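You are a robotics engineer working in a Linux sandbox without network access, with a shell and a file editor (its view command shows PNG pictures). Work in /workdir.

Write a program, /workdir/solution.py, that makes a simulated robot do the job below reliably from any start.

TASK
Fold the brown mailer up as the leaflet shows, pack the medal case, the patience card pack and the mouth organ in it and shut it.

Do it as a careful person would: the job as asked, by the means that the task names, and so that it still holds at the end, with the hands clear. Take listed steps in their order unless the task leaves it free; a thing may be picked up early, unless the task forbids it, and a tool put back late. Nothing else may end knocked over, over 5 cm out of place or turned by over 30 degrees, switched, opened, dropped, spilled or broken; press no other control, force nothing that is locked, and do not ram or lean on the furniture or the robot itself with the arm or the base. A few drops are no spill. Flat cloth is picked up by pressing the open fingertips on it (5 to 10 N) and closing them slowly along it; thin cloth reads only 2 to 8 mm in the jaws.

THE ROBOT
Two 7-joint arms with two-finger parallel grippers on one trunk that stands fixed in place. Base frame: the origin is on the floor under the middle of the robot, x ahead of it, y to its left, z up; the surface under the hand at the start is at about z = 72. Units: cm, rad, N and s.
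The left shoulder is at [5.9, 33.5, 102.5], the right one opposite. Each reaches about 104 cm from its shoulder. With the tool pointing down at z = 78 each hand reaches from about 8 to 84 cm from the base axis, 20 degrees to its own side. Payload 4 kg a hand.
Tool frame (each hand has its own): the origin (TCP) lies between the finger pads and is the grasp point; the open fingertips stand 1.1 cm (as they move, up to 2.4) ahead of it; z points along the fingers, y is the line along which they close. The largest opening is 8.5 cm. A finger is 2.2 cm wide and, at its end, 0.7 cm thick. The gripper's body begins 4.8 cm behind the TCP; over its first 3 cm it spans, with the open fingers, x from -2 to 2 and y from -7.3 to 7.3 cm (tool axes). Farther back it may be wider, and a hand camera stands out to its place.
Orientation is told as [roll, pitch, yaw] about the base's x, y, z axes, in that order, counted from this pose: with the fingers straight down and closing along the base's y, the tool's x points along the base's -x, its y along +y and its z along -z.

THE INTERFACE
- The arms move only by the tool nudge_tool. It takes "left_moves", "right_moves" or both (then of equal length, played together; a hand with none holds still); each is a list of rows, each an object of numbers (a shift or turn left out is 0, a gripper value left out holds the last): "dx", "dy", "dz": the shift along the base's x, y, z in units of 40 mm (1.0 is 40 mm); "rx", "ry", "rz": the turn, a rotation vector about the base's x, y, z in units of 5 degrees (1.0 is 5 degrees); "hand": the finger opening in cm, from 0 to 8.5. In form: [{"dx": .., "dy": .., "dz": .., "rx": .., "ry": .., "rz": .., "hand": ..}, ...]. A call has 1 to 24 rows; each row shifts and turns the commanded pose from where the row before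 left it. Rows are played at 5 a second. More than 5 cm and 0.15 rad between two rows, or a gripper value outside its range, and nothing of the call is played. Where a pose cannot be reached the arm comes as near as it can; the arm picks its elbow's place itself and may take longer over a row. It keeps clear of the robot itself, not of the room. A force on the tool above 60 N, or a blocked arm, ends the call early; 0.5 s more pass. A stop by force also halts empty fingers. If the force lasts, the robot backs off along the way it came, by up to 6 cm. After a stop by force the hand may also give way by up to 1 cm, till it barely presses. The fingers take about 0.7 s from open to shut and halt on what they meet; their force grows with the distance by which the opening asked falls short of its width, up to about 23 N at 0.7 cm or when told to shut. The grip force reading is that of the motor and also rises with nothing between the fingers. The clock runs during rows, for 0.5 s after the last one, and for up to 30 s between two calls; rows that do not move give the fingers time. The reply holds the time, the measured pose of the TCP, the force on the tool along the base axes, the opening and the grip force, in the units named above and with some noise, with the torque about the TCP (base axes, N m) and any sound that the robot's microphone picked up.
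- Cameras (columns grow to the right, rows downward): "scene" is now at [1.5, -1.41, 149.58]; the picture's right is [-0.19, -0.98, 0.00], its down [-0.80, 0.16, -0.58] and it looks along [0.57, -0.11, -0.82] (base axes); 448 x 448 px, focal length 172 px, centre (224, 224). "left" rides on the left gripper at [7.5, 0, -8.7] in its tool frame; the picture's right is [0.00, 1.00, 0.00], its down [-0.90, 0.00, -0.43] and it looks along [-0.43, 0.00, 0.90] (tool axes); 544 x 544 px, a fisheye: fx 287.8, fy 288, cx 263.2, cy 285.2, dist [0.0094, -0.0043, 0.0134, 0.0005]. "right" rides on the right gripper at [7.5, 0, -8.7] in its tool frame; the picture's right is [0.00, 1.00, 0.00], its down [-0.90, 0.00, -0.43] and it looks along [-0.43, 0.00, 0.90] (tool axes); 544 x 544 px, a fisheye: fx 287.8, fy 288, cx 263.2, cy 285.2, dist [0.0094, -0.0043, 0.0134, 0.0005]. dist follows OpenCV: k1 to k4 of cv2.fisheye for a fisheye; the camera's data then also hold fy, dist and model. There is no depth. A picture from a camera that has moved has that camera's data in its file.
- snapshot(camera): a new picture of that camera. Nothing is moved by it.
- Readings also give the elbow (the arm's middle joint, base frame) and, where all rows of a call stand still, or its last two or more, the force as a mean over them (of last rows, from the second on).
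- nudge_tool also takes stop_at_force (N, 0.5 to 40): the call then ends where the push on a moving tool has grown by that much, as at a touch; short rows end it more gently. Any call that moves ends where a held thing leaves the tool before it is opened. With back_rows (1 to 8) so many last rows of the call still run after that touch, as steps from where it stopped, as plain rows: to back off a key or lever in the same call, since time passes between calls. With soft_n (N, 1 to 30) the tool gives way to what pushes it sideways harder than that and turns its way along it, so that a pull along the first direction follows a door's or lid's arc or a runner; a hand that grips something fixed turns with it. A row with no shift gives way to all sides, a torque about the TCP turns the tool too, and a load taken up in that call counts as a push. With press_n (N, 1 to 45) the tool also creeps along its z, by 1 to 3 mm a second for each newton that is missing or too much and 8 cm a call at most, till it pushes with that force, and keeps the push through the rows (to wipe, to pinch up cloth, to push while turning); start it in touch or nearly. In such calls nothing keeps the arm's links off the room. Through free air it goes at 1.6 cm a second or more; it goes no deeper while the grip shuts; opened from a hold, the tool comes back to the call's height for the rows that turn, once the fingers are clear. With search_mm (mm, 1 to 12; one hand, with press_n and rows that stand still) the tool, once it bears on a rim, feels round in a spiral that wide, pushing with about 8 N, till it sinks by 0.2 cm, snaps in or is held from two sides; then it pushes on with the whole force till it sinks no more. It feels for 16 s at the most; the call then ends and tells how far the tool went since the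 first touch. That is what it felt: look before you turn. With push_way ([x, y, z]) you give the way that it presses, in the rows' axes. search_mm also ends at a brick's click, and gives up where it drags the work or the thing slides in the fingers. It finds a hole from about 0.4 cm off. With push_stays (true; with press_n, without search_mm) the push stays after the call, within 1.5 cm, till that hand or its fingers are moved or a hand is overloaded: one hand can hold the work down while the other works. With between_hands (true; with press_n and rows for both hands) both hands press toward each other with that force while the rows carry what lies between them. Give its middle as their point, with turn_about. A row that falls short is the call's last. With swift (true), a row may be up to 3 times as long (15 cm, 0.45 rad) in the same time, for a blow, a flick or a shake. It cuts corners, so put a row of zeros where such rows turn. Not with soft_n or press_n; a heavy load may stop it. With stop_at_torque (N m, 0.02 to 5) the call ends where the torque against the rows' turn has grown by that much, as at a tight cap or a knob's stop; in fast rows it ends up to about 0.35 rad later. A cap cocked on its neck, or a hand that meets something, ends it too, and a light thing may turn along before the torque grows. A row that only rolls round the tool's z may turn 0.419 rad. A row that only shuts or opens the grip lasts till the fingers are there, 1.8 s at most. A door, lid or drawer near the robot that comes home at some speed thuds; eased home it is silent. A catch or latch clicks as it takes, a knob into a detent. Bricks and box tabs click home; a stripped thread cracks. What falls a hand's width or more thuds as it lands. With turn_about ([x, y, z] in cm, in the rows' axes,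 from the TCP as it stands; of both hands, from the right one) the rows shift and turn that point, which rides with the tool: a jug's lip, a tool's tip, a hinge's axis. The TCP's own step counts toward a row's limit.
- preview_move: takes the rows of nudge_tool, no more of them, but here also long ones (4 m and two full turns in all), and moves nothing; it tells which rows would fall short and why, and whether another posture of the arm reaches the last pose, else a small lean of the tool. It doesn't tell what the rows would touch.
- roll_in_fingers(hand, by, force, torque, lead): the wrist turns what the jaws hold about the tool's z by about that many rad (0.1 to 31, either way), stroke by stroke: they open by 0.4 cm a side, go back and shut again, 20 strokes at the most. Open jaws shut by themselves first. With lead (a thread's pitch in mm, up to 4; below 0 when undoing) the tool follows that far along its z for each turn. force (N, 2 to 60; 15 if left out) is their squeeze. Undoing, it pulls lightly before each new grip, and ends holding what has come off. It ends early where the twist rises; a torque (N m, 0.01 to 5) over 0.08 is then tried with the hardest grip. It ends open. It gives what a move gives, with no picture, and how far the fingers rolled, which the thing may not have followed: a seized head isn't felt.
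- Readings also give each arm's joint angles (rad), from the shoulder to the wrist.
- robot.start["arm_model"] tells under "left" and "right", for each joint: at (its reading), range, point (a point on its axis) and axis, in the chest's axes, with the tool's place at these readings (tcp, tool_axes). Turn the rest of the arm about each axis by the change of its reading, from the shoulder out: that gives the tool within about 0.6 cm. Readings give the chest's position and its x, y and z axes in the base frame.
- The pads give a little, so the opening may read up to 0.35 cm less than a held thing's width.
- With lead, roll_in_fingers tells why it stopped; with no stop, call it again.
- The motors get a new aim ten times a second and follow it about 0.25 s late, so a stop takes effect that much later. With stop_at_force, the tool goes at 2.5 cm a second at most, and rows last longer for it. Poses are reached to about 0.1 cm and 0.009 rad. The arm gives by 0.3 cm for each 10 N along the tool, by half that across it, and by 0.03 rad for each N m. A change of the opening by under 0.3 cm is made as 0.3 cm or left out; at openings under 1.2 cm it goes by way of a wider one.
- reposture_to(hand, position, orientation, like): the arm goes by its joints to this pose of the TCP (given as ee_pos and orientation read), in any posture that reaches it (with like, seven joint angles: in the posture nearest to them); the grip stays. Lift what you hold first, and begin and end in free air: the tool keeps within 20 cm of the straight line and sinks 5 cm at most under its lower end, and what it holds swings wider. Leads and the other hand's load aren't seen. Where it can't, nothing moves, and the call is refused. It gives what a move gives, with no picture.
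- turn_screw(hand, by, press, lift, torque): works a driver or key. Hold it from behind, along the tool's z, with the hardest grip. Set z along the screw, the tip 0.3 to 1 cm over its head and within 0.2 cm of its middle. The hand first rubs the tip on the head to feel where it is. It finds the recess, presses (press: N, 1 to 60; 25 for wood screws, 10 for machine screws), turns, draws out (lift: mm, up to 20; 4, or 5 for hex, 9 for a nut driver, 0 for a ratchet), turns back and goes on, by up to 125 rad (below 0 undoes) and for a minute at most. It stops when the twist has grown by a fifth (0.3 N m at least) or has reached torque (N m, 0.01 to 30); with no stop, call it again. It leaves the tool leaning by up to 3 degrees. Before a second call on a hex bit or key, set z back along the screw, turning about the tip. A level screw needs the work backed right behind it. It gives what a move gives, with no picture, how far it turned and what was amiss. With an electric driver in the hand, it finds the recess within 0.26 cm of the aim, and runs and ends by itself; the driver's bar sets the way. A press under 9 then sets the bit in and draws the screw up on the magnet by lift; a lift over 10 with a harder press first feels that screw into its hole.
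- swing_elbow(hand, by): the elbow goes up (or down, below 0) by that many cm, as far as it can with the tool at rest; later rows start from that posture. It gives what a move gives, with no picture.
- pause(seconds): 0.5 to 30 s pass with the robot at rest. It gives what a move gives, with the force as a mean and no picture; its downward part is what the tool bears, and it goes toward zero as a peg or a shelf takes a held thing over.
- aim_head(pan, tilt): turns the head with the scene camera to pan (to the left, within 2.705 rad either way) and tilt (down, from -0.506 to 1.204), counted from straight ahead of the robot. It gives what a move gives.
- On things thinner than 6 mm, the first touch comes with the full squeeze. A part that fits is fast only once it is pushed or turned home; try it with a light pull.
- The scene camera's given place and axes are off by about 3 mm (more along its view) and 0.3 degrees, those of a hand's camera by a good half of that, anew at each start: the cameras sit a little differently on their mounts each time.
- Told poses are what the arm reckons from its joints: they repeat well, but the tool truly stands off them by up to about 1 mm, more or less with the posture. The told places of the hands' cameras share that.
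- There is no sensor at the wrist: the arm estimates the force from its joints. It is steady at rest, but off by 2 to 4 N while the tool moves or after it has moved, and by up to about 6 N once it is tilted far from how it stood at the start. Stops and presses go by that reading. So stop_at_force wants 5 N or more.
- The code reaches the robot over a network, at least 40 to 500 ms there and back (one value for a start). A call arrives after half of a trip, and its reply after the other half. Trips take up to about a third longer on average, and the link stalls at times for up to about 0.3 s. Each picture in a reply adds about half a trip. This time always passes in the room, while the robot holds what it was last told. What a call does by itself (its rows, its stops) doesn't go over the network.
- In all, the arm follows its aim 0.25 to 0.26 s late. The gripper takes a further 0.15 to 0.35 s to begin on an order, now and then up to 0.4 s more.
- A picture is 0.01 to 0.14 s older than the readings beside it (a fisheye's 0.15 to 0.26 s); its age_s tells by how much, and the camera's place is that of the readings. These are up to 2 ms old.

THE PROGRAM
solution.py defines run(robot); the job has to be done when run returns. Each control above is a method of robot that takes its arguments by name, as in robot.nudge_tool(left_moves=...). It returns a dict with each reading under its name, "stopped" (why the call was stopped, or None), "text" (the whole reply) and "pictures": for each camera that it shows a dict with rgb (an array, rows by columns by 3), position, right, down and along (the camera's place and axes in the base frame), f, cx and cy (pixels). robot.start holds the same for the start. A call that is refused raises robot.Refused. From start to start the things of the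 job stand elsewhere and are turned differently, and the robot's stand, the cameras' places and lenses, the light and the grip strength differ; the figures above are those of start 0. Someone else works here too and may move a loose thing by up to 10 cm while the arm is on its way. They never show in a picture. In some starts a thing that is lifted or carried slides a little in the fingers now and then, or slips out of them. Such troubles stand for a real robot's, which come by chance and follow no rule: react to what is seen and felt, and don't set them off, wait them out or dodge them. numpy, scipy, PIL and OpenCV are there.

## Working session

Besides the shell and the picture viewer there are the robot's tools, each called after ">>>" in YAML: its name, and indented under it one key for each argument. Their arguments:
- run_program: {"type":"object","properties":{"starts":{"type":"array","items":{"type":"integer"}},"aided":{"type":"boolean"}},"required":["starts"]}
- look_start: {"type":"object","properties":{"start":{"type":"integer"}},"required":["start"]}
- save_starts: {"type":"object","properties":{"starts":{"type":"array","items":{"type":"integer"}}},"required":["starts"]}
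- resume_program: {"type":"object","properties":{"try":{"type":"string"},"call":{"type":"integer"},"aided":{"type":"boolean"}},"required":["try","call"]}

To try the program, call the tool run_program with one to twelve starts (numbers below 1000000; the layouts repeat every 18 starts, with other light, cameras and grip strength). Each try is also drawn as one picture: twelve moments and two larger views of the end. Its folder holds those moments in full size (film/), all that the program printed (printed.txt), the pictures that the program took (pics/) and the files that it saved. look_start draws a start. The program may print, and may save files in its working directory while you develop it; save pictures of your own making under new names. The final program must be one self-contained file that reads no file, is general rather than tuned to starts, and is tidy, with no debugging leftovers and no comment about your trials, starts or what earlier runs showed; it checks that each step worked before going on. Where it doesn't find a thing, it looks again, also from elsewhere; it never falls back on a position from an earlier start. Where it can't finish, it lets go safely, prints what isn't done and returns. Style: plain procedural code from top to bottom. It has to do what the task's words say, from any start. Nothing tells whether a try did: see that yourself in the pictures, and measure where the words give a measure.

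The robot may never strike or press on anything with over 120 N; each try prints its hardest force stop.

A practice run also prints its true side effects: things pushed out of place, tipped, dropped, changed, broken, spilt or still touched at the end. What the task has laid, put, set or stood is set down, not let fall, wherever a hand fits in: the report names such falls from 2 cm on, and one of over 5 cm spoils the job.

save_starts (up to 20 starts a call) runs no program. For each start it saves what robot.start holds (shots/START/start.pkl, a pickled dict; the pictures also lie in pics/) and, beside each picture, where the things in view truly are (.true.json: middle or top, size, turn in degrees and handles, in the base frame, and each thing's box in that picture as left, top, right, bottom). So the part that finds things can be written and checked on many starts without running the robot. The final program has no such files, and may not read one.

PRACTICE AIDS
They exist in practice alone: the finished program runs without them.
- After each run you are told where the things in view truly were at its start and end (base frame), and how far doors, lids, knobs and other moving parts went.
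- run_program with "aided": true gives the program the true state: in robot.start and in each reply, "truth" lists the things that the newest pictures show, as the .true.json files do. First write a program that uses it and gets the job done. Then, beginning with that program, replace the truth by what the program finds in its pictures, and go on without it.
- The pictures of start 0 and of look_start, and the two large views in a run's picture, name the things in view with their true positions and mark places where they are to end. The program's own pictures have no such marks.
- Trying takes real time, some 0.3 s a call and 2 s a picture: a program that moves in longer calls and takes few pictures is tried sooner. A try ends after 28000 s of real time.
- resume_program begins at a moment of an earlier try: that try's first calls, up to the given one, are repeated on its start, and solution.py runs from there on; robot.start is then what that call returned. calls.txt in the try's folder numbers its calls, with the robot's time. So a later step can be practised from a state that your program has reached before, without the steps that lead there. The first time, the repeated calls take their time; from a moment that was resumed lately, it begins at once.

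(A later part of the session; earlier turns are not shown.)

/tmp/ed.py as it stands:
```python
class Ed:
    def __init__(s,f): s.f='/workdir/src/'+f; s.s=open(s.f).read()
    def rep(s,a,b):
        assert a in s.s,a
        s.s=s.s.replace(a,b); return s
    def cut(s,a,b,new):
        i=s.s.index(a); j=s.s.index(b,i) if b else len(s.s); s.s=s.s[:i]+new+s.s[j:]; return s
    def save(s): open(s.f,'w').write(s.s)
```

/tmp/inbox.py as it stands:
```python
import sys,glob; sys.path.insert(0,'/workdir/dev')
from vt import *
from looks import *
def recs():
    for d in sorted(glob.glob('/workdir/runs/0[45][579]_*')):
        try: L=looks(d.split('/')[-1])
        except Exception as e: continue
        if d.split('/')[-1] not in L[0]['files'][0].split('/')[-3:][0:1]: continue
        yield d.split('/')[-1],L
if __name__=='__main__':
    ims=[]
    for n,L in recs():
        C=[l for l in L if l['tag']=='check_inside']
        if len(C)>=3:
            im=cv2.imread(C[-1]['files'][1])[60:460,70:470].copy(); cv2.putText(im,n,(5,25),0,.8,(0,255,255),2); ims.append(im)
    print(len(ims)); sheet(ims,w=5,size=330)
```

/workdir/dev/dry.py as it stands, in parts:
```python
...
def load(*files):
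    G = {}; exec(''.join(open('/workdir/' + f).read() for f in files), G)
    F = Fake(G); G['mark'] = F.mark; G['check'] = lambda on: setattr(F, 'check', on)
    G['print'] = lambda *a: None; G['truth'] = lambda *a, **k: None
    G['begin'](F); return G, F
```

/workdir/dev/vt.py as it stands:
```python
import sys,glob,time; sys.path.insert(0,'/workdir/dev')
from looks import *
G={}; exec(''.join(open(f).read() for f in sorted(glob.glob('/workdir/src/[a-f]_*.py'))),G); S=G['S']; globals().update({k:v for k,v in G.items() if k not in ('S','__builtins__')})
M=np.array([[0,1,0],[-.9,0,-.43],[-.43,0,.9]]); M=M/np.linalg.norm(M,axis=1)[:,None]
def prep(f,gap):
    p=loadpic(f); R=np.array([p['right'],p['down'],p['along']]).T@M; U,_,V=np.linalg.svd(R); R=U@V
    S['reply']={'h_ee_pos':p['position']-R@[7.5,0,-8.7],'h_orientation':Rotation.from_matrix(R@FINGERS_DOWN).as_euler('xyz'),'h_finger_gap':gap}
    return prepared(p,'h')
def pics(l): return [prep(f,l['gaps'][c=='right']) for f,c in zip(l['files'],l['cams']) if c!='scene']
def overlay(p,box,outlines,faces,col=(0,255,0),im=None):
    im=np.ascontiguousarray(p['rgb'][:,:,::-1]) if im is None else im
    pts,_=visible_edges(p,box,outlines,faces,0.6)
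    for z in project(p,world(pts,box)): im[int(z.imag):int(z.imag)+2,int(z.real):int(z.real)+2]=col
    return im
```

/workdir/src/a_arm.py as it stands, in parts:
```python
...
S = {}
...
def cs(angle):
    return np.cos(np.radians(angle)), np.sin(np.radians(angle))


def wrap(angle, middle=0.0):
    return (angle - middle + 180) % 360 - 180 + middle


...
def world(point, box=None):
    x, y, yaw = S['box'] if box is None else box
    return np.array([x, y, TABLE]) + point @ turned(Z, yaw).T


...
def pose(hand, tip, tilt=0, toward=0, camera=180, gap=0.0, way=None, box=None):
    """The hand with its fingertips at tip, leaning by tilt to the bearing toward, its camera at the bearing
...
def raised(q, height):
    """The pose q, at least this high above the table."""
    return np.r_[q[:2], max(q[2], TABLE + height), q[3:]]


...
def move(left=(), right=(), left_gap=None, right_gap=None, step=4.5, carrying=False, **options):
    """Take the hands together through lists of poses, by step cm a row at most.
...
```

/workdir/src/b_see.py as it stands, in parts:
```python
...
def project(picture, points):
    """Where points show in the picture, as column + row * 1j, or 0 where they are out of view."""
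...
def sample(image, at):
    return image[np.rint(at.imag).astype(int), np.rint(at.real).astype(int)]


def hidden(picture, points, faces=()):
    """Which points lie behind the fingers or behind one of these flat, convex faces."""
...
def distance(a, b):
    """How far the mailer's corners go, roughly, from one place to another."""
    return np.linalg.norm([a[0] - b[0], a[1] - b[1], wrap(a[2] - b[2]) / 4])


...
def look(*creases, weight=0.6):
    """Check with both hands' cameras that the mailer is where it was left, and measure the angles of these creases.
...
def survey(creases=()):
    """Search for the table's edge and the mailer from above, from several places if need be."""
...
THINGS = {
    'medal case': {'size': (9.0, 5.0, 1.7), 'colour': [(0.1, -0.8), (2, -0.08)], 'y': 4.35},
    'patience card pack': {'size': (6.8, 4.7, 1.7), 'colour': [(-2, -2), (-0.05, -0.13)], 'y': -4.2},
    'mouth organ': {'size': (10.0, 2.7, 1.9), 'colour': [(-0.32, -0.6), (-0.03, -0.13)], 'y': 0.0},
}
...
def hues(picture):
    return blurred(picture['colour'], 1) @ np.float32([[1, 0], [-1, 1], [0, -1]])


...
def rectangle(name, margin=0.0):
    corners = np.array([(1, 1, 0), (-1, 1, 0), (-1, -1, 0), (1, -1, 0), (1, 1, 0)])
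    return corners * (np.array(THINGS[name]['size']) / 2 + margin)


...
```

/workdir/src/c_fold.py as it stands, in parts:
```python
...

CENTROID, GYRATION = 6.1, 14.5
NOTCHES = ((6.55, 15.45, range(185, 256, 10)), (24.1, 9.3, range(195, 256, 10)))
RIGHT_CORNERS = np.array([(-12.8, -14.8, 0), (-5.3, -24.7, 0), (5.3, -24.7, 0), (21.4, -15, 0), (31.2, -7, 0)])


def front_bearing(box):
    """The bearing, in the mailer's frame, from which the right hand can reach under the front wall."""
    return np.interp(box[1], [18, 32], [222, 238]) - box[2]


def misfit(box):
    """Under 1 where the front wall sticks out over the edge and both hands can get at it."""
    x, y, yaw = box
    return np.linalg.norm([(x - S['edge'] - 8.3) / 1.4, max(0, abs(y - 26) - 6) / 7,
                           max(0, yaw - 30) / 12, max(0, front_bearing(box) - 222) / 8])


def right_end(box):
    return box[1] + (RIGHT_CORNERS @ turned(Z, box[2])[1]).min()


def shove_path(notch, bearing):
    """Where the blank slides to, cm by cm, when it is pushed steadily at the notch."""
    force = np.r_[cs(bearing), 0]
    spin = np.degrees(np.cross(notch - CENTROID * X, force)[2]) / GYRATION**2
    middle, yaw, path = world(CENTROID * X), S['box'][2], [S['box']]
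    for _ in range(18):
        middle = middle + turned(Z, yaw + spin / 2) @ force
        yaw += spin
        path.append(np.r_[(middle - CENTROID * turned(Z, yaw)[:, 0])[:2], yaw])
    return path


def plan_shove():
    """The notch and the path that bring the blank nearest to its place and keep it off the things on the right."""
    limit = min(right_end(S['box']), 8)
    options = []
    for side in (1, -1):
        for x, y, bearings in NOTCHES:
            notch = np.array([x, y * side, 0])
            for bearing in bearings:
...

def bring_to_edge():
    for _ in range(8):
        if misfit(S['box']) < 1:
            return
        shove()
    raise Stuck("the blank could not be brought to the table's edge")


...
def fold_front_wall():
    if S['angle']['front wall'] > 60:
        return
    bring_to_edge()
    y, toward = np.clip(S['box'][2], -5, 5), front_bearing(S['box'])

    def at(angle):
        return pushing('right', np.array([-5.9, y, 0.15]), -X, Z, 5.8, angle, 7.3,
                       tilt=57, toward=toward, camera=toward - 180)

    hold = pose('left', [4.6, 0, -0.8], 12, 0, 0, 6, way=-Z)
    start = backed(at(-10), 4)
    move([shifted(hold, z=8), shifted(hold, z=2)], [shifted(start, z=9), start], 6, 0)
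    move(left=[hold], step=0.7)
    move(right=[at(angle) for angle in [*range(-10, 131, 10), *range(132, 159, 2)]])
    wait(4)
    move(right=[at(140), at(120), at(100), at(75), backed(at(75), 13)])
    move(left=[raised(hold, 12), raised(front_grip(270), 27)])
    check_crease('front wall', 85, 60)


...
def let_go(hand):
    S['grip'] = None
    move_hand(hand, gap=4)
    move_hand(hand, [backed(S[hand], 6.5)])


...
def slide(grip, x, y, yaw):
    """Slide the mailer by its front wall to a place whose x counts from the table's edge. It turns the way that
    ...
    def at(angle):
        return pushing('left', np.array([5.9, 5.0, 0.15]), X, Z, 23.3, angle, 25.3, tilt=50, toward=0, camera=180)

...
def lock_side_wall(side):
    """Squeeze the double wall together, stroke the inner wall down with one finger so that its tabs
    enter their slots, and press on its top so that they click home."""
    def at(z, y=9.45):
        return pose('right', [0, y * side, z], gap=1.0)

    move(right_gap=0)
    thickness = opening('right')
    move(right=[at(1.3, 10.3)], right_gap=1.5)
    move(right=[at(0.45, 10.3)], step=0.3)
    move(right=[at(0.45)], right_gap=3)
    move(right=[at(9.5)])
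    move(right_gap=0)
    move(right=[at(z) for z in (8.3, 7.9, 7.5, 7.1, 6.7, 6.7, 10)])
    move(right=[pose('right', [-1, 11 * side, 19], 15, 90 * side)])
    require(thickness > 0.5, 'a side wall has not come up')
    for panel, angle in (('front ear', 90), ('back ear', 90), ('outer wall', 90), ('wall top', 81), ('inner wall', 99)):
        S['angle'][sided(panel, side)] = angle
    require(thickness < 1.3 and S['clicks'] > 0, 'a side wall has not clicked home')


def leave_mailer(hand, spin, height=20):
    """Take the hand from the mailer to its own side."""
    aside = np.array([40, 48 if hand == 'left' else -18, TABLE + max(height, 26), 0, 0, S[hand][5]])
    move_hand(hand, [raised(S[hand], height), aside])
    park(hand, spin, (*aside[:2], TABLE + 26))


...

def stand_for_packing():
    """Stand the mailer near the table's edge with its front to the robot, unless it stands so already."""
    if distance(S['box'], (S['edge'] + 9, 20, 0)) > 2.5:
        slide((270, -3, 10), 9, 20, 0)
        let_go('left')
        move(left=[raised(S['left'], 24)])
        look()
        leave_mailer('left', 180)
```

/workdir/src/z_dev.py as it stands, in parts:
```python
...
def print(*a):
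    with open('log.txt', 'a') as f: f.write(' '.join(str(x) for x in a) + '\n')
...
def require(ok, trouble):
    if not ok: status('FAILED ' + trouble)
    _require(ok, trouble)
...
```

```bash
cd /workdir; cat > /tmp/inbox3.py <<'E'
from inbox import *
np.set_printoptions(precision=2,suppress=True,linewidth=200)
def med(p,pts,place):
    W=world(pts,place); W=W[~hidden(p,W)]; at=project(p,W)
    return np.median(sample(hues(p),at[at!=0]),0)
def top(name): 
    r=rectangle(name,-0.5); return np.linspace(np.linspace(r[0],r[1],12),np.linspace(r[3],r[2],12),6).reshape(-1,3)
for n,L in recs():
    C=[l for l in L if l['tag']=='check_inside']
    if len(C)<3: continue
    s=f'{n[4:]:8s}'
    for k,l in ((0,C[0]),(1,C[1]),(2,C[-1])):
        p=pics(l)[1]; S['box']=np.array(l['box']); card=med(p,np.linspace((5.75,-7,9),(5.75,7,9),40),S['box'])
        for j,name in enumerate(THINGS):
            if (k,j) not in ((0,0),(0,1),(1,1),(1,2),(2,2)): continue
            h=med(p,top(name)+2.1*Z,np.r_[world([0.2,THINGS[name]['y'],0])[:2],S['box'][2]])-card
            s+=f" |{name[:3]}{'+' if j<=k else '-'} {h[0]:5.2f} {h[1]:5.2f}"
    print(s,card)
E
cd /tmp; python3 inbox3.py
```

```text
start3   |med+  0.24 -0.22 |pat- -0.03  0.01 |pat+ -0.40 -0.59 |mou- -0.04 -0.01 |mou+ -0.25 -0.30 [0.27 0.29]
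start7   |med+  0.30 -0.29 |pat- -0.03 -0.03 |pat+ -0.65 -0.92 |mou- -0.05 -0.02 |mou+ -0.22 -0.31 [0.18 0.26]
start0   |med+  0.27 -0.26 |pat- -0.05 -0.01 |pat+ -0.59 -0.91 |mou- -0.05 -0.02 |mou+ -0.23 -0.29 [0.16 0.17]
start2   |med+  0.27 -0.33 |pat- -0.02  0.01 |pat+ -0.44 -0.73 |mou- -0.04 -0.02 |mou+ -0.23 -0.29 [0.23 0.23]
start4   |med+  0.27 -0.21 |pat- -0.03  0.02 |pat+ -0.48 -0.70 |mou- -0.04 -0.00 |mou+ -0.24 -0.29 [0.16 0.14]
start5   |med+  0.24 -0.24 |pat- -0.03  0.00 |pat+ -0.43 -0.69 |mou- -0.04 -0.01 |mou+ -0.24 -0.30 [0.25 0.24]
start6   |med+  0.24 -0.26 |pat- -0.05 -0.01 |pat+ -0.51 -0.81 |mou- -0.05  0.01 |mou+ -0.23 -0.29 [0.22 0.26]
start11  |med+  0.23 -0.24 |pat- -0.02  0.01 |pat+ -0.44 -0.70 |mou- -0.04 -0.02 |mou+ -0.24 -0.30 [0.21 0.23]
start12  |med+  0.27 -0.17 |pat- -0.03 -0.02 |pat+ -0.39 -0.74 |mou- -0.07 -0.05 |mou+ -0.24 -0.31 [0.19 0.15]
start8   |med+  0.26 -0.28 |pat- -0.04  0.00 |pat+ -0.57 -0.87 |mou- -0.04  0.00 |mou+ -0.03 -0.00 [0.13 0.17]
start9   |med+  0.52 -0.04 |pat-  0.11  0.13 |pat+ -0.21 -0.48 |mou-  0.10  0.11 |mou+ -0.13 -0.21 [0.27 0.23]
```

```bash
cd /workdir; python3 - <<'E'
import sys; sys.path.insert(0,'/tmp')
from ed import Ed
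e=Ed('c_fold.py')
e.cut('CENTROID, GYRATION','def bring_to_edge','''CENTROID, GYRATION = 6.1, 14.5
NOTCHES = ((6.55, 15.45, range(185, 266, 10)), (24.1, 9.3, range(195, 256, 10)), (-6.55, 15.45, range(285, 356, 10)))
SHOVES = np.array([(x, y * side, bearing * side)
                   for side in (1, -1) for x, y, bearings in NOTCHES for bearing in bearings])
RIGHT_CORNERS = ((-12.8, -14.8), (-5.3, -24.7), (5.3, -24.7), (21.4, -15), (31.2, -7))


def front_bearing(y, yaw):
    """The bearing, in the mailer's frame, from which the right hand can reach under the front wall."""
    return np.interp(y, [18, 32], [222, 238]) - yaw


def misfit(x, y, yaw):
    """Under 1 where the front wall sticks out over the edge and both hands can get at it."""
    excess = np.maximum(0, [(abs(y - 26) - 6) / 7, (yaw - 30) / 12, (front_bearing(y, yaw) - 222) / 8])
    return np.hypot((x - S['edge'] - 8.3) / 1.4, np.linalg.norm(excess, axis=0))


def right_end(y, yaw):
    c, s = cs(yaw)
    return y + np.min([along * s + across * c for along, across in RIGHT_CORNERS], axis=0)


def shove_paths(x, y, yaw):
    """The x, y and yaw that the blank passes, cm by cm, when it is pushed steadily in each of the SHOVES."""
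    x, y, yaw = np.array([x, y, yaw])[..., None, None]
    notch_x, notch_y, bearing = SHOVES.T[..., None]
    c, s = cs(bearing)
    yaws = yaw + np.degrees((notch_x - CENTROID) * s - notch_y * c) / GYRATION**2 * np.arange(19)
    steps = np.array(cs(yaws + bearing))
    dx, dy = steps.cumsum(-1) - (steps + steps[..., :1]) / 2 + CENTROID * np.subtract(cs(0 * yaws + yaw), cs(yaws))
    return np.array([x + dx, y + dy, yaws])


def plan_shove():
    """The notch and the path by which the blank gets to its place in one or two shoves, clear of the things on the right."""
    def trespass(x, y, yaw):
        over = np.maximum(0, [min(right_end(*S['box'][1:]), 8) - right_end(y, yaw), min(S['box'][0], S['edge'] + 5) - x])
        return 0.7 * np.maximum.accumulate(over.sum(0), axis=-1)

    first = shove_paths(*S['box'])
    second = shove_paths(*first)
    later = (misfit(*second) + trespass(*second)).min((2, 3)) + 0.5 + 0.05 * misfit(*first)
    cost = np.minimum(misfit(*first), later) + trespass(*first) + 0.01 * abs(first[2] - S['box'][2])
    cost += 0.2 * (SHOVES[:, :1] < 0)
    best, length = np.unravel_index(cost[:, 1:].argmin(), cost[:, 1:].shape)
    return SHOVES[best] * (1, 1, 0), first[:, best, :length + 2].T


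def shove():
    """Push the blank once with the shut left fingertips in a notch of its outline, the hand leaning over it."""
    notch, path = plan_shove()
    outward = np.sign(notch)
    camera = 40 * outward[0] * outward[1]

    def pin(box, out, z):
        return pose('left', notch + out * outward + z * Z, 35, camera + 180 * (notch[0] > 0), camera, way=-Z, box=box)

    move(left=[pin(path[0], 1.1, 8), pin(path[0], 1.1, 1.5)], left_gap=0)
    move(left=[pin(path[0], 1.1, -0.15)] + [pin(box, 0, -0.15) for box in path], step=1.2)
    S['box'] = path[-1]
    move(left=[pin(path[-1], 0.5, 0.5), pin(path[-1], 0.5, 4)])
    survey()


''')
e.rep("misfit(S['box']) < 1","misfit(*S['box']) < 1").rep("front_bearing(S['box'])","front_bearing(*S['box'][1:])")
e.rep("""    move(right=[at(z) for z in (8.3, 7.9, 7.5, 7.1, 6.7, 6.7, 10)])""","""    move(right=[at(z, 9.1) for z in (8.3, 7.8, 7.3, 6.8, 6.3, 6.3, 6.3, 10)])""")
e.rep("require(thickness < 1.3 and S['clicks'] > 0,","require(S['clicks'] > 0,")
e.cut('def stand_for_packing',None,'''def stand_mailer(y=20):
    """Stand the mailer near the table's edge with its front to the robot, unless it stands so already."""
    if distance(S['box'], (S['edge'] + 9, y, 0)) > 2.5:
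        slide((270, -3, 10), 9, y, 0)
        let_go('left')
        move(left=[raised(S['left'], 24)])
        look()
        leave_mailer('left', 180)
''').save()
e=Ed('e_shut.py'); e.rep('stand_for_packing','stand_mailer').save()
e=Ed('d_pack.py'); e.rep('stand_for_packing','stand_mailer').save()
E
cat > /tmp/plan.py <<'E'
import sys; sys.path.insert(0,'/workdir/dev')
from vt import *
import pickle,json
rng=np.random.default_rng(0); S['edge']=40
def sim(b,verbose=False):
    S['box']=np.array(b,float); out=[]; lo=right_end(*b[1:]); r0=lo
    for n in range(8):
        if misfit(*S['box'])<1: return n,out,round(min(r0,8)-lo,1)
        notch,path=plan_shove(); L=len(path)/18; lo=min(lo,right_end(path[:,1],path[:,2]).min())
        S['box']=path[-1]+rng.normal(size=3)*[.5,.5,2]*(L+.2); out.append((notch[:2].astype(int).tolist(),len(path)-1,np.round(S['box']).astype(int).tolist()))
    return 9,out,0
B=[]
for f in sorted(glob.glob('/workdir/shots/*/pics/000_scene.true.json'),key=lambda f:int(f.split('/')[3]))[:18]:
    t=json.load(open(f)); t=t if isinstance(t,list) else t['things']; m=[x for x in t if x['name']=='brown mailer']
    if m: B.append((*m[0]['centre'][:2],wrap(m[0]['yaw']+90)))
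t0=time.time()
for b in B+[(48.7,11.1,16),(44.2,18.2,3),(39.5,21.4,37)]: print(b,sim(b))
print(time.time()-t0)
R=[sim(np.array(B[i%len(B)])+np.r_[7*rng.uniform(-1,1,2),rng.uniform(-15,15)]) for i in range(100)]
print(np.bincount([r[0] for r in R]),sorted(r[2] for r in R)[-10:])
E
ls shots | tr '\n' ' '; python3 /tmp/plan.py | sed 's/np.float64//g'
```

```text
0 1 10 11 12 13 14 15 16 17 2 3 4 5 6 7 8 9 (55.8, 19.7, -25.0) (1, [([24, -9], 15, [48, 28, 15])], (0.0))
(60.1, 22.2, 10.0) (1, [([24, -9], 13, [48, 25, 20])], (0.0))
(56.1, 18.8, 17.0) (1, [([24, -9], 8, [49, 21, 14])], (0.0))
(62.5, 30.2, -14.0) (2, [([24, -9], 13, [52, 38, -4]), ([6, 15], 5, [48, 33, 13])], (0.0))
(59.3, 19.5, -20.0) (1, [([24, -9], 18, [48, 28, 25])], (0.0))
(54.1, 14.7, 28.0) (1, [([6, -15], 11, [48, 25, 25])], (0.0))
(56.1, 18.4, 37.0) (1, [([6, -15], 10, [49, 26, 28])], (0.0))
(57.0, 35.9, -11.0) (2, [([24, -9], 6, [53, 40, -2]), ([6, 15], 7, [48, 33, 25])], (-0.0))
(52.1, 16.7, -23.0) (1, [([24, -9], 10, [48, 22, 10])], (0.0))
(56.6, 16.0, -15.0) (1, [([24, -9], 14, [49, 23, 22])], (0.0))
(57.8, 9.6, 19.0) (2, [([6, -15], 17, [51, 26, 17]), ([24, -9], 3, [49, 26, 23])], (0.0))
(59.6, 22.3, 14.0) (1, [([24, -9], 12, [49, 25, 23])], (0.0))
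(60.1, 23.2, 23.0) (1, [([24, -9], 12, [48, 25, 24])], (0.0))
(62.0, 27.9, 0.0) (1, [([24, -9], 17, [49, 34, 29])], (0.0))
(56.9, 26.2, -32.0) (2, [([24, 9], 6, [50, 27, -24]), ([24, -9], 10, [48, 32, 17])], (0.0))
(60.6, 25.7, -16.0) (2, [([24, -9], 12, [52, 33, -8]), ([24, -9], 8, [49, 37, 21])], (0.0))
(62.6, 30.6, 47.0) (2, [([6, -15], 15, [51, 41, 43]), ([24, 9], 9, [49, 34, 29])], (-0.8))
(57.9, 20.6, 19.0) (1, [([24, -9], 10, [48, 22, 27])], (0.0))
(48.7, 11.1, 16) (1, [([6, -15], 4, [48, 15, 17])], (0.0))
(44.2, 18.2, 3) (1, [([-6, -15], 6, [48, 22, 7])], (0.0))
(39.5, 21.4, 37) (1, [([-6, 15], 10, [48, 25, 14])], (0.1))
4.487072467803955
[ 0 59 37  4] [(0.0), (0.0), (0.0), (0.0), (0.0), (0.0), (0.0), (0.0), (0.1), (0.1)]
```

```bash
cd /workdir; wc -l src/*; cat src/a_arm.py
```

```text
  193 src/a_arm.py
  325 src/b_see.py
  301 src/c_fold.py
  146 src/d_pack.py
  102 src/e_shut.py
   79 src/f_run.py
   70 src/z_dev.py
 1216 total
"""Fold the brown mailer, pack three things in it and shut it.

Lengths are in cm and angles in degrees. The mailer's own frame has its origin under the middle of its
bottom, X toward the lid and Y to the left; "box" is that frame's x, y and yaw on the table. The panels
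are lifted from below where they stick out over the table's near edge, and every crease is bent well past
its final angle, because the card springs back.
"""
import re
from contextlib import suppress

import cv2
import numpy as np
from scipy.ndimage import maximum_filter
from scipy.spatial.transform import Rotation

TABLE = 72.0
X, Y, Z = np.eye(3)
HANDS = ('left', 'right')
SHOULDER = {'left': (5.9, 33.5, 102.5), 'right': (5.9, -33.5, 102.5)}
MID_SPIN = {'left': 170.0, 'right': 215.0}
FINGERS_DOWN = np.diag([-1.0, 1.0, -1.0])
S = {}


class Stuck(Exception):
    """A step has failed."""


def require(condition, trouble):
    if not condition:
        raise Stuck(trouble)


# ---------------------------------------------------------------- geometry

def cs(angle):
    return np.cos(np.radians(angle)), np.sin(np.radians(angle))


def wrap(angle, middle=0.0):
    return (angle - middle + 180) % 360 - 180 + middle


def turned(axis, angle):
    return Rotation.from_rotvec(np.multiply(axis, angle), degrees=True).as_matrix()


def swing(out, up, angle):
    """Direction of a panel folded by angle from out toward up, and the way in which it is moving."""
    c, s = cs(angle)
    return out * c + up * s, up * c - out * s


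def world(point, box=None):
    x, y, yaw = S['box'] if box is None else box
    return np.array([x, y, TABLE]) + point @ turned(Z, yaw).T


# A hand's pose q is x, y, z of the TCP, its lean about x and about y, and its spin about the fingers.

def axes(q):
    return turned([q[3], q[4], 0], 1) @ turned(Z, q[5]) @ FINGERS_DOWN


def as_pose(position, tool, spin):
    """The pose with these tool axes whose spin is nearest to the given one."""
    axis = np.cross(-Z, tool[:, 2])
    size = np.linalg.norm(axis)
    lean = axis / max(size, 1e-9) * np.degrees(np.arctan2(size, -tool[2, 2]))
    upright = turned(lean, -1) @ tool @ FINGERS_DOWN
    return np.r_[position, lean[:2], wrap(np.degrees(np.arctan2(upright[1, 0], upright[0, 0])), spin)]


def tip_length(gap):
    """How far the fingertips stand ahead of the TCP at this opening."""
    return np.sqrt(5.75**2 - (gap / 2 - 0.57)**2) - 3.3


def wrist_reach(hand, q):
    return np.linalg.norm(q[:3] - 30.95 * axes(q)[:, 2] - SHOULDER[hand])


def pose(hand, tip, tilt=0, toward=0, camera=180, gap=0.0, way=None, box=None):
    """The hand with its fingertips at tip, leaning by tilt to the bearing toward, its camera at the bearing
    camera, all in the mailer's frame. With way, tip is the corner of the fingertips that leads that way."""
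    yaw = (S['box'] if box is None else box)[2]
    c, s = cs(toward + yaw)
    q = np.array([0, 0, 0, -tilt * s, tilt * c, wrap(camera + yaw - 180, MID_SPIN[hand])])
    offset = tip_length(gap) * Z
    if way is not None:
        offset += np.clip(12 * axes(q).T @ turned(Z, yaw) @ way, -1, 1) * [1.1, gap / 2 + 0.7, 0]
    q[:3] = world(tip, box) - axes(q) @ offset
    return q


def shifted(q, x=0.0, y=0.0, z=0.0):
    return q + np.r_[turned(Z, S['box'][2]) @ [x, y, z], 0, 0, 0]


def raised(q, height):
    """The pose q, at least this high above the table."""
    return np.r_[q[:2], max(q[2], TABLE + height), q[3:]]


def backed(q, by):
    return np.r_[q[:3] - by * axes(q)[:, 2], q[3:]]


# ---------------------------------------------------------------- moving

def measured(hand, spin):
    reply = S['reply']
    tool = Rotation.from_euler('xyz', reply[hand + '_orientation']).as_matrix() @ FINGERS_DOWN
    return as_pose(reply[hand + '_ee_pos'], tool, spin)


def opening(hand):
    return S['reply'][hand + '_finger_gap']


def take_in(reply):
    S['reply'] = reply
    S['clicks'] += sum(line.count('click') for line in reply['text'].splitlines() if line.startswith('heard'))


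def row(a, b, gap):
    turn = Rotation.from_matrix(axes(b) @ axes(a).T).as_rotvec(degrees=True)
    numbers = dict(zip(('dx', 'dy', 'dz', 'rx', 'ry', 'rz'), np.r_[(b[:3] - a[:3]) / 4, turn / 5].tolist()))
    return numbers if gap is None else dict(numbers, hand=float(gap))


def rows_needed(a, b, step):
    tools = [axes(q) for q in np.linspace(a, b, 9)]
    turn = 8 * max(Rotation.from_matrix(after @ before.T).magnitude() for before, after in zip(tools, tools[1:]))
    return int(np.ceil(max(np.linalg.norm(b[:3] - a[:3]) / step, turn / 0.143, 1e-6)))


def in_rows(ways, step):
    """The hands' ways from where they stand, cut into equally many rows."""
    paths = {hand: [S[hand]] for hand in ways}
    for i in range(max(map(len, ways.values()))):
        legs = {hand: (paths[hand][-1], way[min(i, len(way) - 1)]) for hand, way in ways.items()}
        count = max(rows_needed(a, b, step) for a, b in legs.values())
        for hand, (a, b) in legs.items():
            paths[hand] += list(np.linspace(a, b, count + 1)[1:])
    return paths


def move(left=(), right=(), left_gap=None, right_gap=None, step=4.5, carrying=False, **options):
    """Take the hands together through lists of poses, by step cm a row at most.
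    False where a touch that was asked for, or the loss of what is being carried, ends the move."""
    gaps = {'left': left_gap, 'right': right_gap}
    ways = {hand: list(way) or [S[hand]] for hand, way in zip(HANDS, (left, right))
            if len(way) or gaps[hand] is not None}
    for _ in range(8):
        paths = in_rows(ways, step)
        rows = {hand + '_moves': [row(a, b, gaps[hand]) for a, b in zip(path, path[1:25])]
                for hand, path in paths.items()}
        take_in(S['robot'].nudge_tool(**rows, **options))
        stopped = S['reply']['stopped'] or ''
        short = re.search(r'out of reach\D*(\d+)', S['reply']['text'])
        panel_left = not carrying and re.search(r'row (\d+).*left the tool', stopped)
        played = int(short[1]) if short else int(panel_left[1]) - 1 if panel_left else 24
        for hand, path in paths.items():
            reached = path[:played + 1][-1]
            S[hand] = measured(hand, reached[5]) if stopped or short else reached
            ways[hand] = path[played + 1:]
        if stopped and not panel_left:
            if carrying or options:
                return False
            raise Stuck(stopped)
        if not any(ways.values()):
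            return True
    raise Stuck('a pose is out of reach')


def park(hand, spin, place):
    """Put the hand upright at place, with the elbow up and a little outward."""
    side = 1 if hand == 'right' else -1
    bearing = np.arctan2(place[1] - SHOULDER[hand][1], place[0] - SHOULDER[hand][0])
    like = [side * bearing - 0.4, 0.6, -0.6, 1.5, 0.3, 1.2, side * (np.radians(spin - 180) - bearing)]
    take_in(S['robot'].reposture_to(hand=hand, position=[float(v) for v in place], like=like,
                                    orientation=[0.0, 0.0, float(np.radians(wrap(spin)))]))
    S[hand] = measured(hand, spin)


def move_hand(hand, way=(), gap=None, **options):
    return move(**{hand: way, hand + '_gap': gap}, **options)


def wait(seconds):
    take_in(S['robot'].pause(seconds=seconds))
```

```bash
cd /workdir; cat src/c_fold.py
```

```text
# ---------------------------------------------------------------- getting the flat blank to the table's edge

CENTROID, GYRATION = 6.1, 14.5
NOTCHES = ((6.55, 15.45, range(185, 266, 10)), (24.1, 9.3, range(195, 256, 10)), (-6.55, 15.45, range(285, 356, 10)))
SHOVES = np.array([(x, y * side, bearing * side)
                   for side in (1, -1) for x, y, bearings in NOTCHES for bearing in bearings])
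RIGHT_CORNERS = ((-12.8, -14.8), (-5.3, -24.7), (5.3, -24.7), (21.4, -15), (31.2, -7))


def front_bearing(y, yaw):
    """The bearing, in the mailer's frame, from which the right hand can reach under the front wall."""
    return np.interp(y, [18, 32], [222, 238]) - yaw


def misfit(x, y, yaw):
    """Under 1 where the front wall sticks out over the edge and both hands can get at it."""
    excess = np.maximum(0, [(abs(y - 26) - 6) / 7, (yaw - 30) / 12, (front_bearing(y, yaw) - 222) / 8])
    return np.hypot((x - S['edge'] - 8.3) / 1.4, np.linalg.norm(excess, axis=0))


def right_end(y, yaw):
    c, s = cs(yaw)
    return y + np.min([along * s + across * c for along, across in RIGHT_CORNERS], axis=0)


def shove_paths(x, y, yaw):
    """The x, y and yaw that the blank passes, cm by cm, when it is pushed steadily in each of the SHOVES."""
    x, y, yaw = np.array([x, y, yaw])[..., None, None]
    notch_x, notch_y, bearing = SHOVES.T[..., None]
    c, s = cs(bearing)
    yaws = yaw + np.degrees((notch_x - CENTROID) * s - notch_y * c) / GYRATION**2 * np.arange(19)
    steps = np.array(cs(yaws + bearing))
    dx, dy = steps.cumsum(-1) - (steps + steps[..., :1]) / 2 + CENTROID * np.subtract(cs(0 * yaws + yaw), cs(yaws))
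    return np.array([x + dx, y + dy, yaws])


def plan_shove():
    """The notch and the path by which the blank gets to its place in one or two shoves, clear of the things on the right."""
    def trespass(x, y, yaw):
        over = np.maximum(0, [min(right_end(*S['box'][1:]), 8) - right_end(y, yaw), min(S['box'][0], S['edge'] + 5) - x])
        return 0.7 * np.maximum.accumulate(over.sum(0), axis=-1)

    first = shove_paths(*S['box'])
    second = shove_paths(*first)
    later = (misfit(*second) + trespass(*second)).min((2, 3)) + 0.5 + 0.05 * misfit(*first)
    cost = np.minimum(misfit(*first), later) + trespass(*first) + 0.01 * abs(first[2] - S['box'][2])
    cost += 0.2 * (SHOVES[:, :1] < 0)
    best, length = np.unravel_index(cost[:, 1:].argmin(), cost[:, 1:].shape)
    return SHOVES[best] * (1, 1, 0), first[:, best, :length + 2].T


def shove():
    """Push the blank once with the shut left fingertips in a notch of its outline, the hand leaning over it."""
    notch, path = plan_shove()
    outward = np.sign(notch)
    camera = 40 * outward[0] * outward[1]

    def pin(box, out, z):
        return pose('left', notch + out * outward + z * Z, 35, camera + 180 * (notch[0] > 0), camera, way=-Z, box=box)

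    move(left=[pin(path[0], 1.1, 8), pin(path[0], 1.1, 1.5)], left_gap=0)
    move(left=[pin(path[0], 1.1, -0.15)] + [pin(box, 0, -0.15) for box in path], step=1.2)
    S['box'] = path[-1]
    move(left=[pin(path[-1], 0.5, 0.5), pin(path[-1], 0.5, 4)])
    survey()


def bring_to_edge():
    for _ in range(8):
        if misfit(*S['box']) < 1:
            return
        shove()
    raise Stuck("the blank could not be brought to the table's edge")


# ---------------------------------------------------------------- folding the box

def pushing(hand, hinge, out, up, radius, angle, width=None, **style):
    """The shut fingertips against the underside of a panel that is folded by angle, radius from its hinge.
    Where the fingers would cut the panel's free edge, width from the hinge, they lie on that edge instead."""
    along, way = swing(out, up, angle)
    q = pose(hand, hinge + radius * along - 0.15 * way, way=way, **style)
    ahead = turned(Z, -S['box'][2]) @ axes(q)[:, 2]
    if width and ahead @ way < 0:
        q = pose(hand, hinge + width * along - 0.15 * way + (width - radius) * ahead, way=way, **style)
    return q


def fold_front_wall():
    if S['angle']['front wall'] > 60:
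        return
    bring_to_edge()
    y, toward = np.clip(S['box'][2], -5, 5), front_bearing(*S['box'][1:])

    def at(angle):
        return pushing('right', np.array([-5.9, y, 0.15]), -X, Z, 5.8, angle, 7.3,
                       tilt=57, toward=toward, camera=toward - 180)

    hold = pose('left', [4.6, 0, -0.8], 12, 0, 0, 6, way=-Z)
    start = backed(at(-10), 4)
    move([shifted(hold, z=8), shifted(hold, z=2)], [shifted(start, z=9), start], 6, 0)
    move(left=[hold], step=0.7)
    move(right=[at(angle) for angle in [*range(-10, 131, 10), *range(132, 159, 2)]])
    wait(4)
    move(right=[at(140), at(120), at(100), at(75), backed(at(75), 13)])
    move(left=[raised(hold, 12), raised(front_grip(270), 27)])
    check_crease('front wall', 85, 60)


def front_grip(camera, y=0, tilt=0, box=None):
    return pose('left', [-5.9, y, 4.3], tilt, camera, camera, box=box)


def pinch(hand, what):
    move_hand(hand, gap=0)
    require(0.15 < opening(hand) < 0.8, f'the {what} is not between the fingers')


def let_go(hand):
    S['grip'] = None
    move_hand(hand, gap=4)
    move_hand(hand, [backed(S[hand], 6.5)])


def take_front_wall(*grip):
    """Pinch the front wall with the left hand, which stands it upright and gives a handle on the mailer."""
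    if S['grip'] == grip:
        return
    above = backed(front_grip(*grip), 6.5)
    if np.linalg.norm(S['left'][:2] - above[:2]) > 3:
        move(left=[raised(S['left'], 29), raised(above, 29)], left_gap=5.5)
        look()
    move(left=[backed(front_grip(*grip), 6.5), front_grip(*grip)], left_gap=5.5)
    pinch('left', 'front wall')
    S['grip'], S['angle']['front wall'] = grip, 90


def slide(grip, x, y, yaw):
    """Slide the mailer by its front wall to a place whose x counts from the table's edge. It turns the way that
    the wrist allows, and makes wide turns farther left, clear of the things on the right."""
    take_front_wall(*grip)
    start, end = S['box'], np.array([S['edge'] + x, y, yaw])
    turn = front_grip(*grip, box=end)[5] - S['left'][5]
    end[2] = start[2] + turn
    stops = [start, end]
    if abs(turn) > 60:
        stops[1:1] = [np.array([S['edge'] + 17, 33, start[2] + share * turn]) for share in (0.18, 0.75)]
    way = [S['left']]
    for a, b in zip(stops, stops[1:]):
        for box in np.linspace(a, b, int(abs(b[2] - a[2]) / 20) + 2)[1:]:
            q = front_grip(*grip, box=box)
            way.append(np.r_[q[:5], wrap(q[5], way[-1][5])])
    move(left=way[1:], step=3)
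    S['box'] = np.array([S['edge'] + x, y, yaw])
    require(opening('left') > 0.15, 'the front wall has slipped from the fingers')


def fold_back_wall():
    def at(angle):
        return pushing('left', np.array([5.9, 5.0, 0.15]), X, Z, 23.3, angle, 25.3, tilt=50, toward=0, camera=180)

    if S['angle']['back wall'] > 50:
        return
    slide((270,), 17.5, 27, 135)
    let_go('left')
    look('front wall')
    hold = pose('right', [-1, 16.4, -0.8], 48, 90, 270, 6, way=-Z)
    start = backed(at(-4), 4.5)
    move([shifted(start, z=12), start], [shifted(hold, z=11), shifted(hold, z=2)], 0, 6)
    move(right=[hold], step=0.7)
    move(left=[at(angle) for angle in np.linspace(-4, 141, 21)])
    wait(4)
    move(left=[at(angle) for angle in np.linspace(131, 70, 7)] + [backed(at(70), 5)])
    move(right=[shifted(hold, z=7), backed(shifted(hold, z=7), 7)])
    move(left=[raised(S['left'], 29), raised(front_grip(90), 29)], left_gap=5.5)
    check_crease('back wall', 72, 50)


SIDE_PLACE = {1: (14, 28, 135), -1: (14.5, 28, 312)}


def fold_ear(wall, side):
    """Push an ear in. The back wall gives way meanwhile, so its ears are pushed low down, with the hand rolled
    so as to pass under the lid's wing."""
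    slide((90,), *((17.5, 27, 135) if side > 0 else SIDE_PLACE[side]))
    end = 1 if wall == 'back' else -1
    up, inward = swing(end * X, Z, S['angle'][wall + ' wall'])

    def at(angle):
        height, skew, roll = 3.3, 0, 0
        if end > 0:
            height = np.interp(angle, [-24, 15, 70, 120], [3.3, 1.8, 1.8, 3])
            skew, roll = side * np.interp(angle, [0, 90], [0, 13]), side * np.interp(angle, [-24, 20], [32, 48])
        return pushing('right', np.array([5.9 * end, 9.48 * side, 0.15]) + height * up, side * Y, inward, 3.9, angle, 5.3,
                       tilt=55, toward=90 * side + skew, camera=180 + skew - roll)

    first = -24 if end > 0 else -42
    move(right=[backed(at(first), 5.5), at(first)], right_gap=0)
    move(right=[at(angle) for angle in np.linspace(first, 150, 13)[1:]])
    wait(4)
    move(right=[at(120), at(90), backed(at(80), 7)] + [backed(at(80), 16)] * (end > 0 and side > 0))
    check_crease(sided(wall + ' ear', side), 85, 62, 'back wall')


def take_flap():
    """Stand the back wall upright by holding the tuck flap with the left hand."""
    def at(angle, radius, tilt):
        return pose('left', np.array([5.9, 3, 0.15]) + radius * swing(X, Z, angle)[0], tilt, 90, 90)

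    let_go('left')
    start = at(S['angle']['back wall'], 21.5, 0)
    move(left=[raised(S['left'], 29), shifted(start, z=5.5), start], left_gap=8.5)
    move(left=[at((S['angle']['back wall'] + 90) / 2, 22.3, 6), at(90, 22.3, 12)], left_gap=4)
    pinch('left', 'flap')
    S['grip'], S['angle']['back wall'] = 'flap', 89.5


def roll_side_wall(side):
    """Raise the outer wall and roll the inner one over the ears with one finger of the open right hand.
    A wall that is curled already is pushed upright with the other finger."""
    out, gap = side * Y, 6.0

    def finger(tip, tilt, way):
        q = pose('right', tip, tilt, 90 * side, 180, gap)
        inner = swing(-out, Z, tilt)[0]
        return shifted(q, *(-inner * (gap / 2 + 0.35 + 0.35 * np.clip(12 * inner @ way, -1, 1))))

    def lifting(angle, tilt=55):
        along, way = swing(out, Z, angle)
        return finger(9.82 * out + 0.15 * Z + np.interp(angle, [0, 30], [13.8, 12.6]) * along - 0.15 * way, tilt, way)

    def rolling(angle):
        along, way = swing(Z, -out, angle)
        y, radius, tilt = (np.interp(angle, [0, 90, 160], values)
                           for values in ((9.8, 9.2, 9.2), (5.3, 4.8, 4.8), (55, 25, 0)))
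        return finger(y * out + 7.45 * Z + radius * along - 0.15 * way, tilt, way)

    if S['angle'][sided('outer wall', side)] < 45:
        move(right=[shifted(lifting(-8, 42), 0, 2.5 * side, 9), shifted(lifting(-8, 52), y=2.5 * side), lifting(-8)],
             right_gap=gap)
        move(right=[lifting(angle) for angle in range(0, 91, 10)])
        first = [rolling(angle) for angle in range(15, 76, 15)]
    else:
        first = [finger(6.3 * out + 9.8 * Z, 55, -Z)]
        move(right=[shifted(first[0], 0, 8 * side, 8), shifted(first[0], y=8 * side)], right_gap=gap)
    move(right=first + [rolling(angle) for angle in (90, 105, 120, 135, 150, 160)], step=1.5)
    move(right=[pose('right', 9.2 * out + 1.3 * Z, gap=2.0)], right_gap=5, step=1.5)


def lock_side_wall(side):
    """Squeeze the double wall together, stroke the inner wall down with one finger so that its tabs
    enter their slots, and press on its top so that they click home."""
    def at(z, y=9.45):
        return pose('right', [0, y * side, z], gap=1.0)

    move(right_gap=0)
    thickness = opening('right')
    move(right=[at(1.3, 10.3)], right_gap=1.5)
    move(right=[at(0.45, 10.3)], step=0.3)
    move(right=[at(0.45)], right_gap=3)
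    move(right=[at(9.5)])
    move(right_gap=0)
    move(right=[at(z, 9.1) for z in (8.3, 7.8, 7.3, 6.8, 6.3, 6.3, 6.3, 10)])
    move(right=[pose('right', [-1, 11 * side, 19], 15, 90 * side)])
    require(thickness > 0.5, 'a side wall has not come up')
    for panel, angle in (('front ear', 90), ('back ear', 90), ('outer wall', 90), ('wall top', 81), ('inner wall', 99)):
        S['angle'][sided(panel, side)] = angle
    require(S['clicks'] > 0, 'a side wall has not clicked home')


def leave_mailer(hand, spin, height=20):
    """Take the hand from the mailer to its own side."""
    aside = np.array([40, 48 if hand == 'left' else -18, TABLE + max(height, 26), 0, 0, S[hand][5]])
    move_hand(hand, [raised(S[hand], height), aside])
    park(hand, spin, (*aside[:2], TABLE + 26))


def fold_side_wall(side):
    slide((270, -3, 10) if side > 0 else (90,), *SIDE_PLACE[side])
    if side < 0:
        take_flap()
    look()
    if S['angle'][sided('outer wall', side)] < 45:
        S['clicks'] = 0
    roll_side_wall(side)
    lock_side_wall(side)
    check_crease(sided('outer wall', side), 90, 68)
    leave_mailer('right', 135 if side < 0 else 180)
    if side < 0:
        let_go('left')


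def stand_mailer(y=20):
    """Stand the mailer near the table's edge with its front to the robot, unless it stands so already."""
    if distance(S['box'], (S['edge'] + 9, y, 0)) > 2.5:
        slide((270, -3, 10), 9, y, 0)
        let_go('left')
        move(left=[raised(S['left'], 24)])
        look()
        leave_mailer('left', 180)
```

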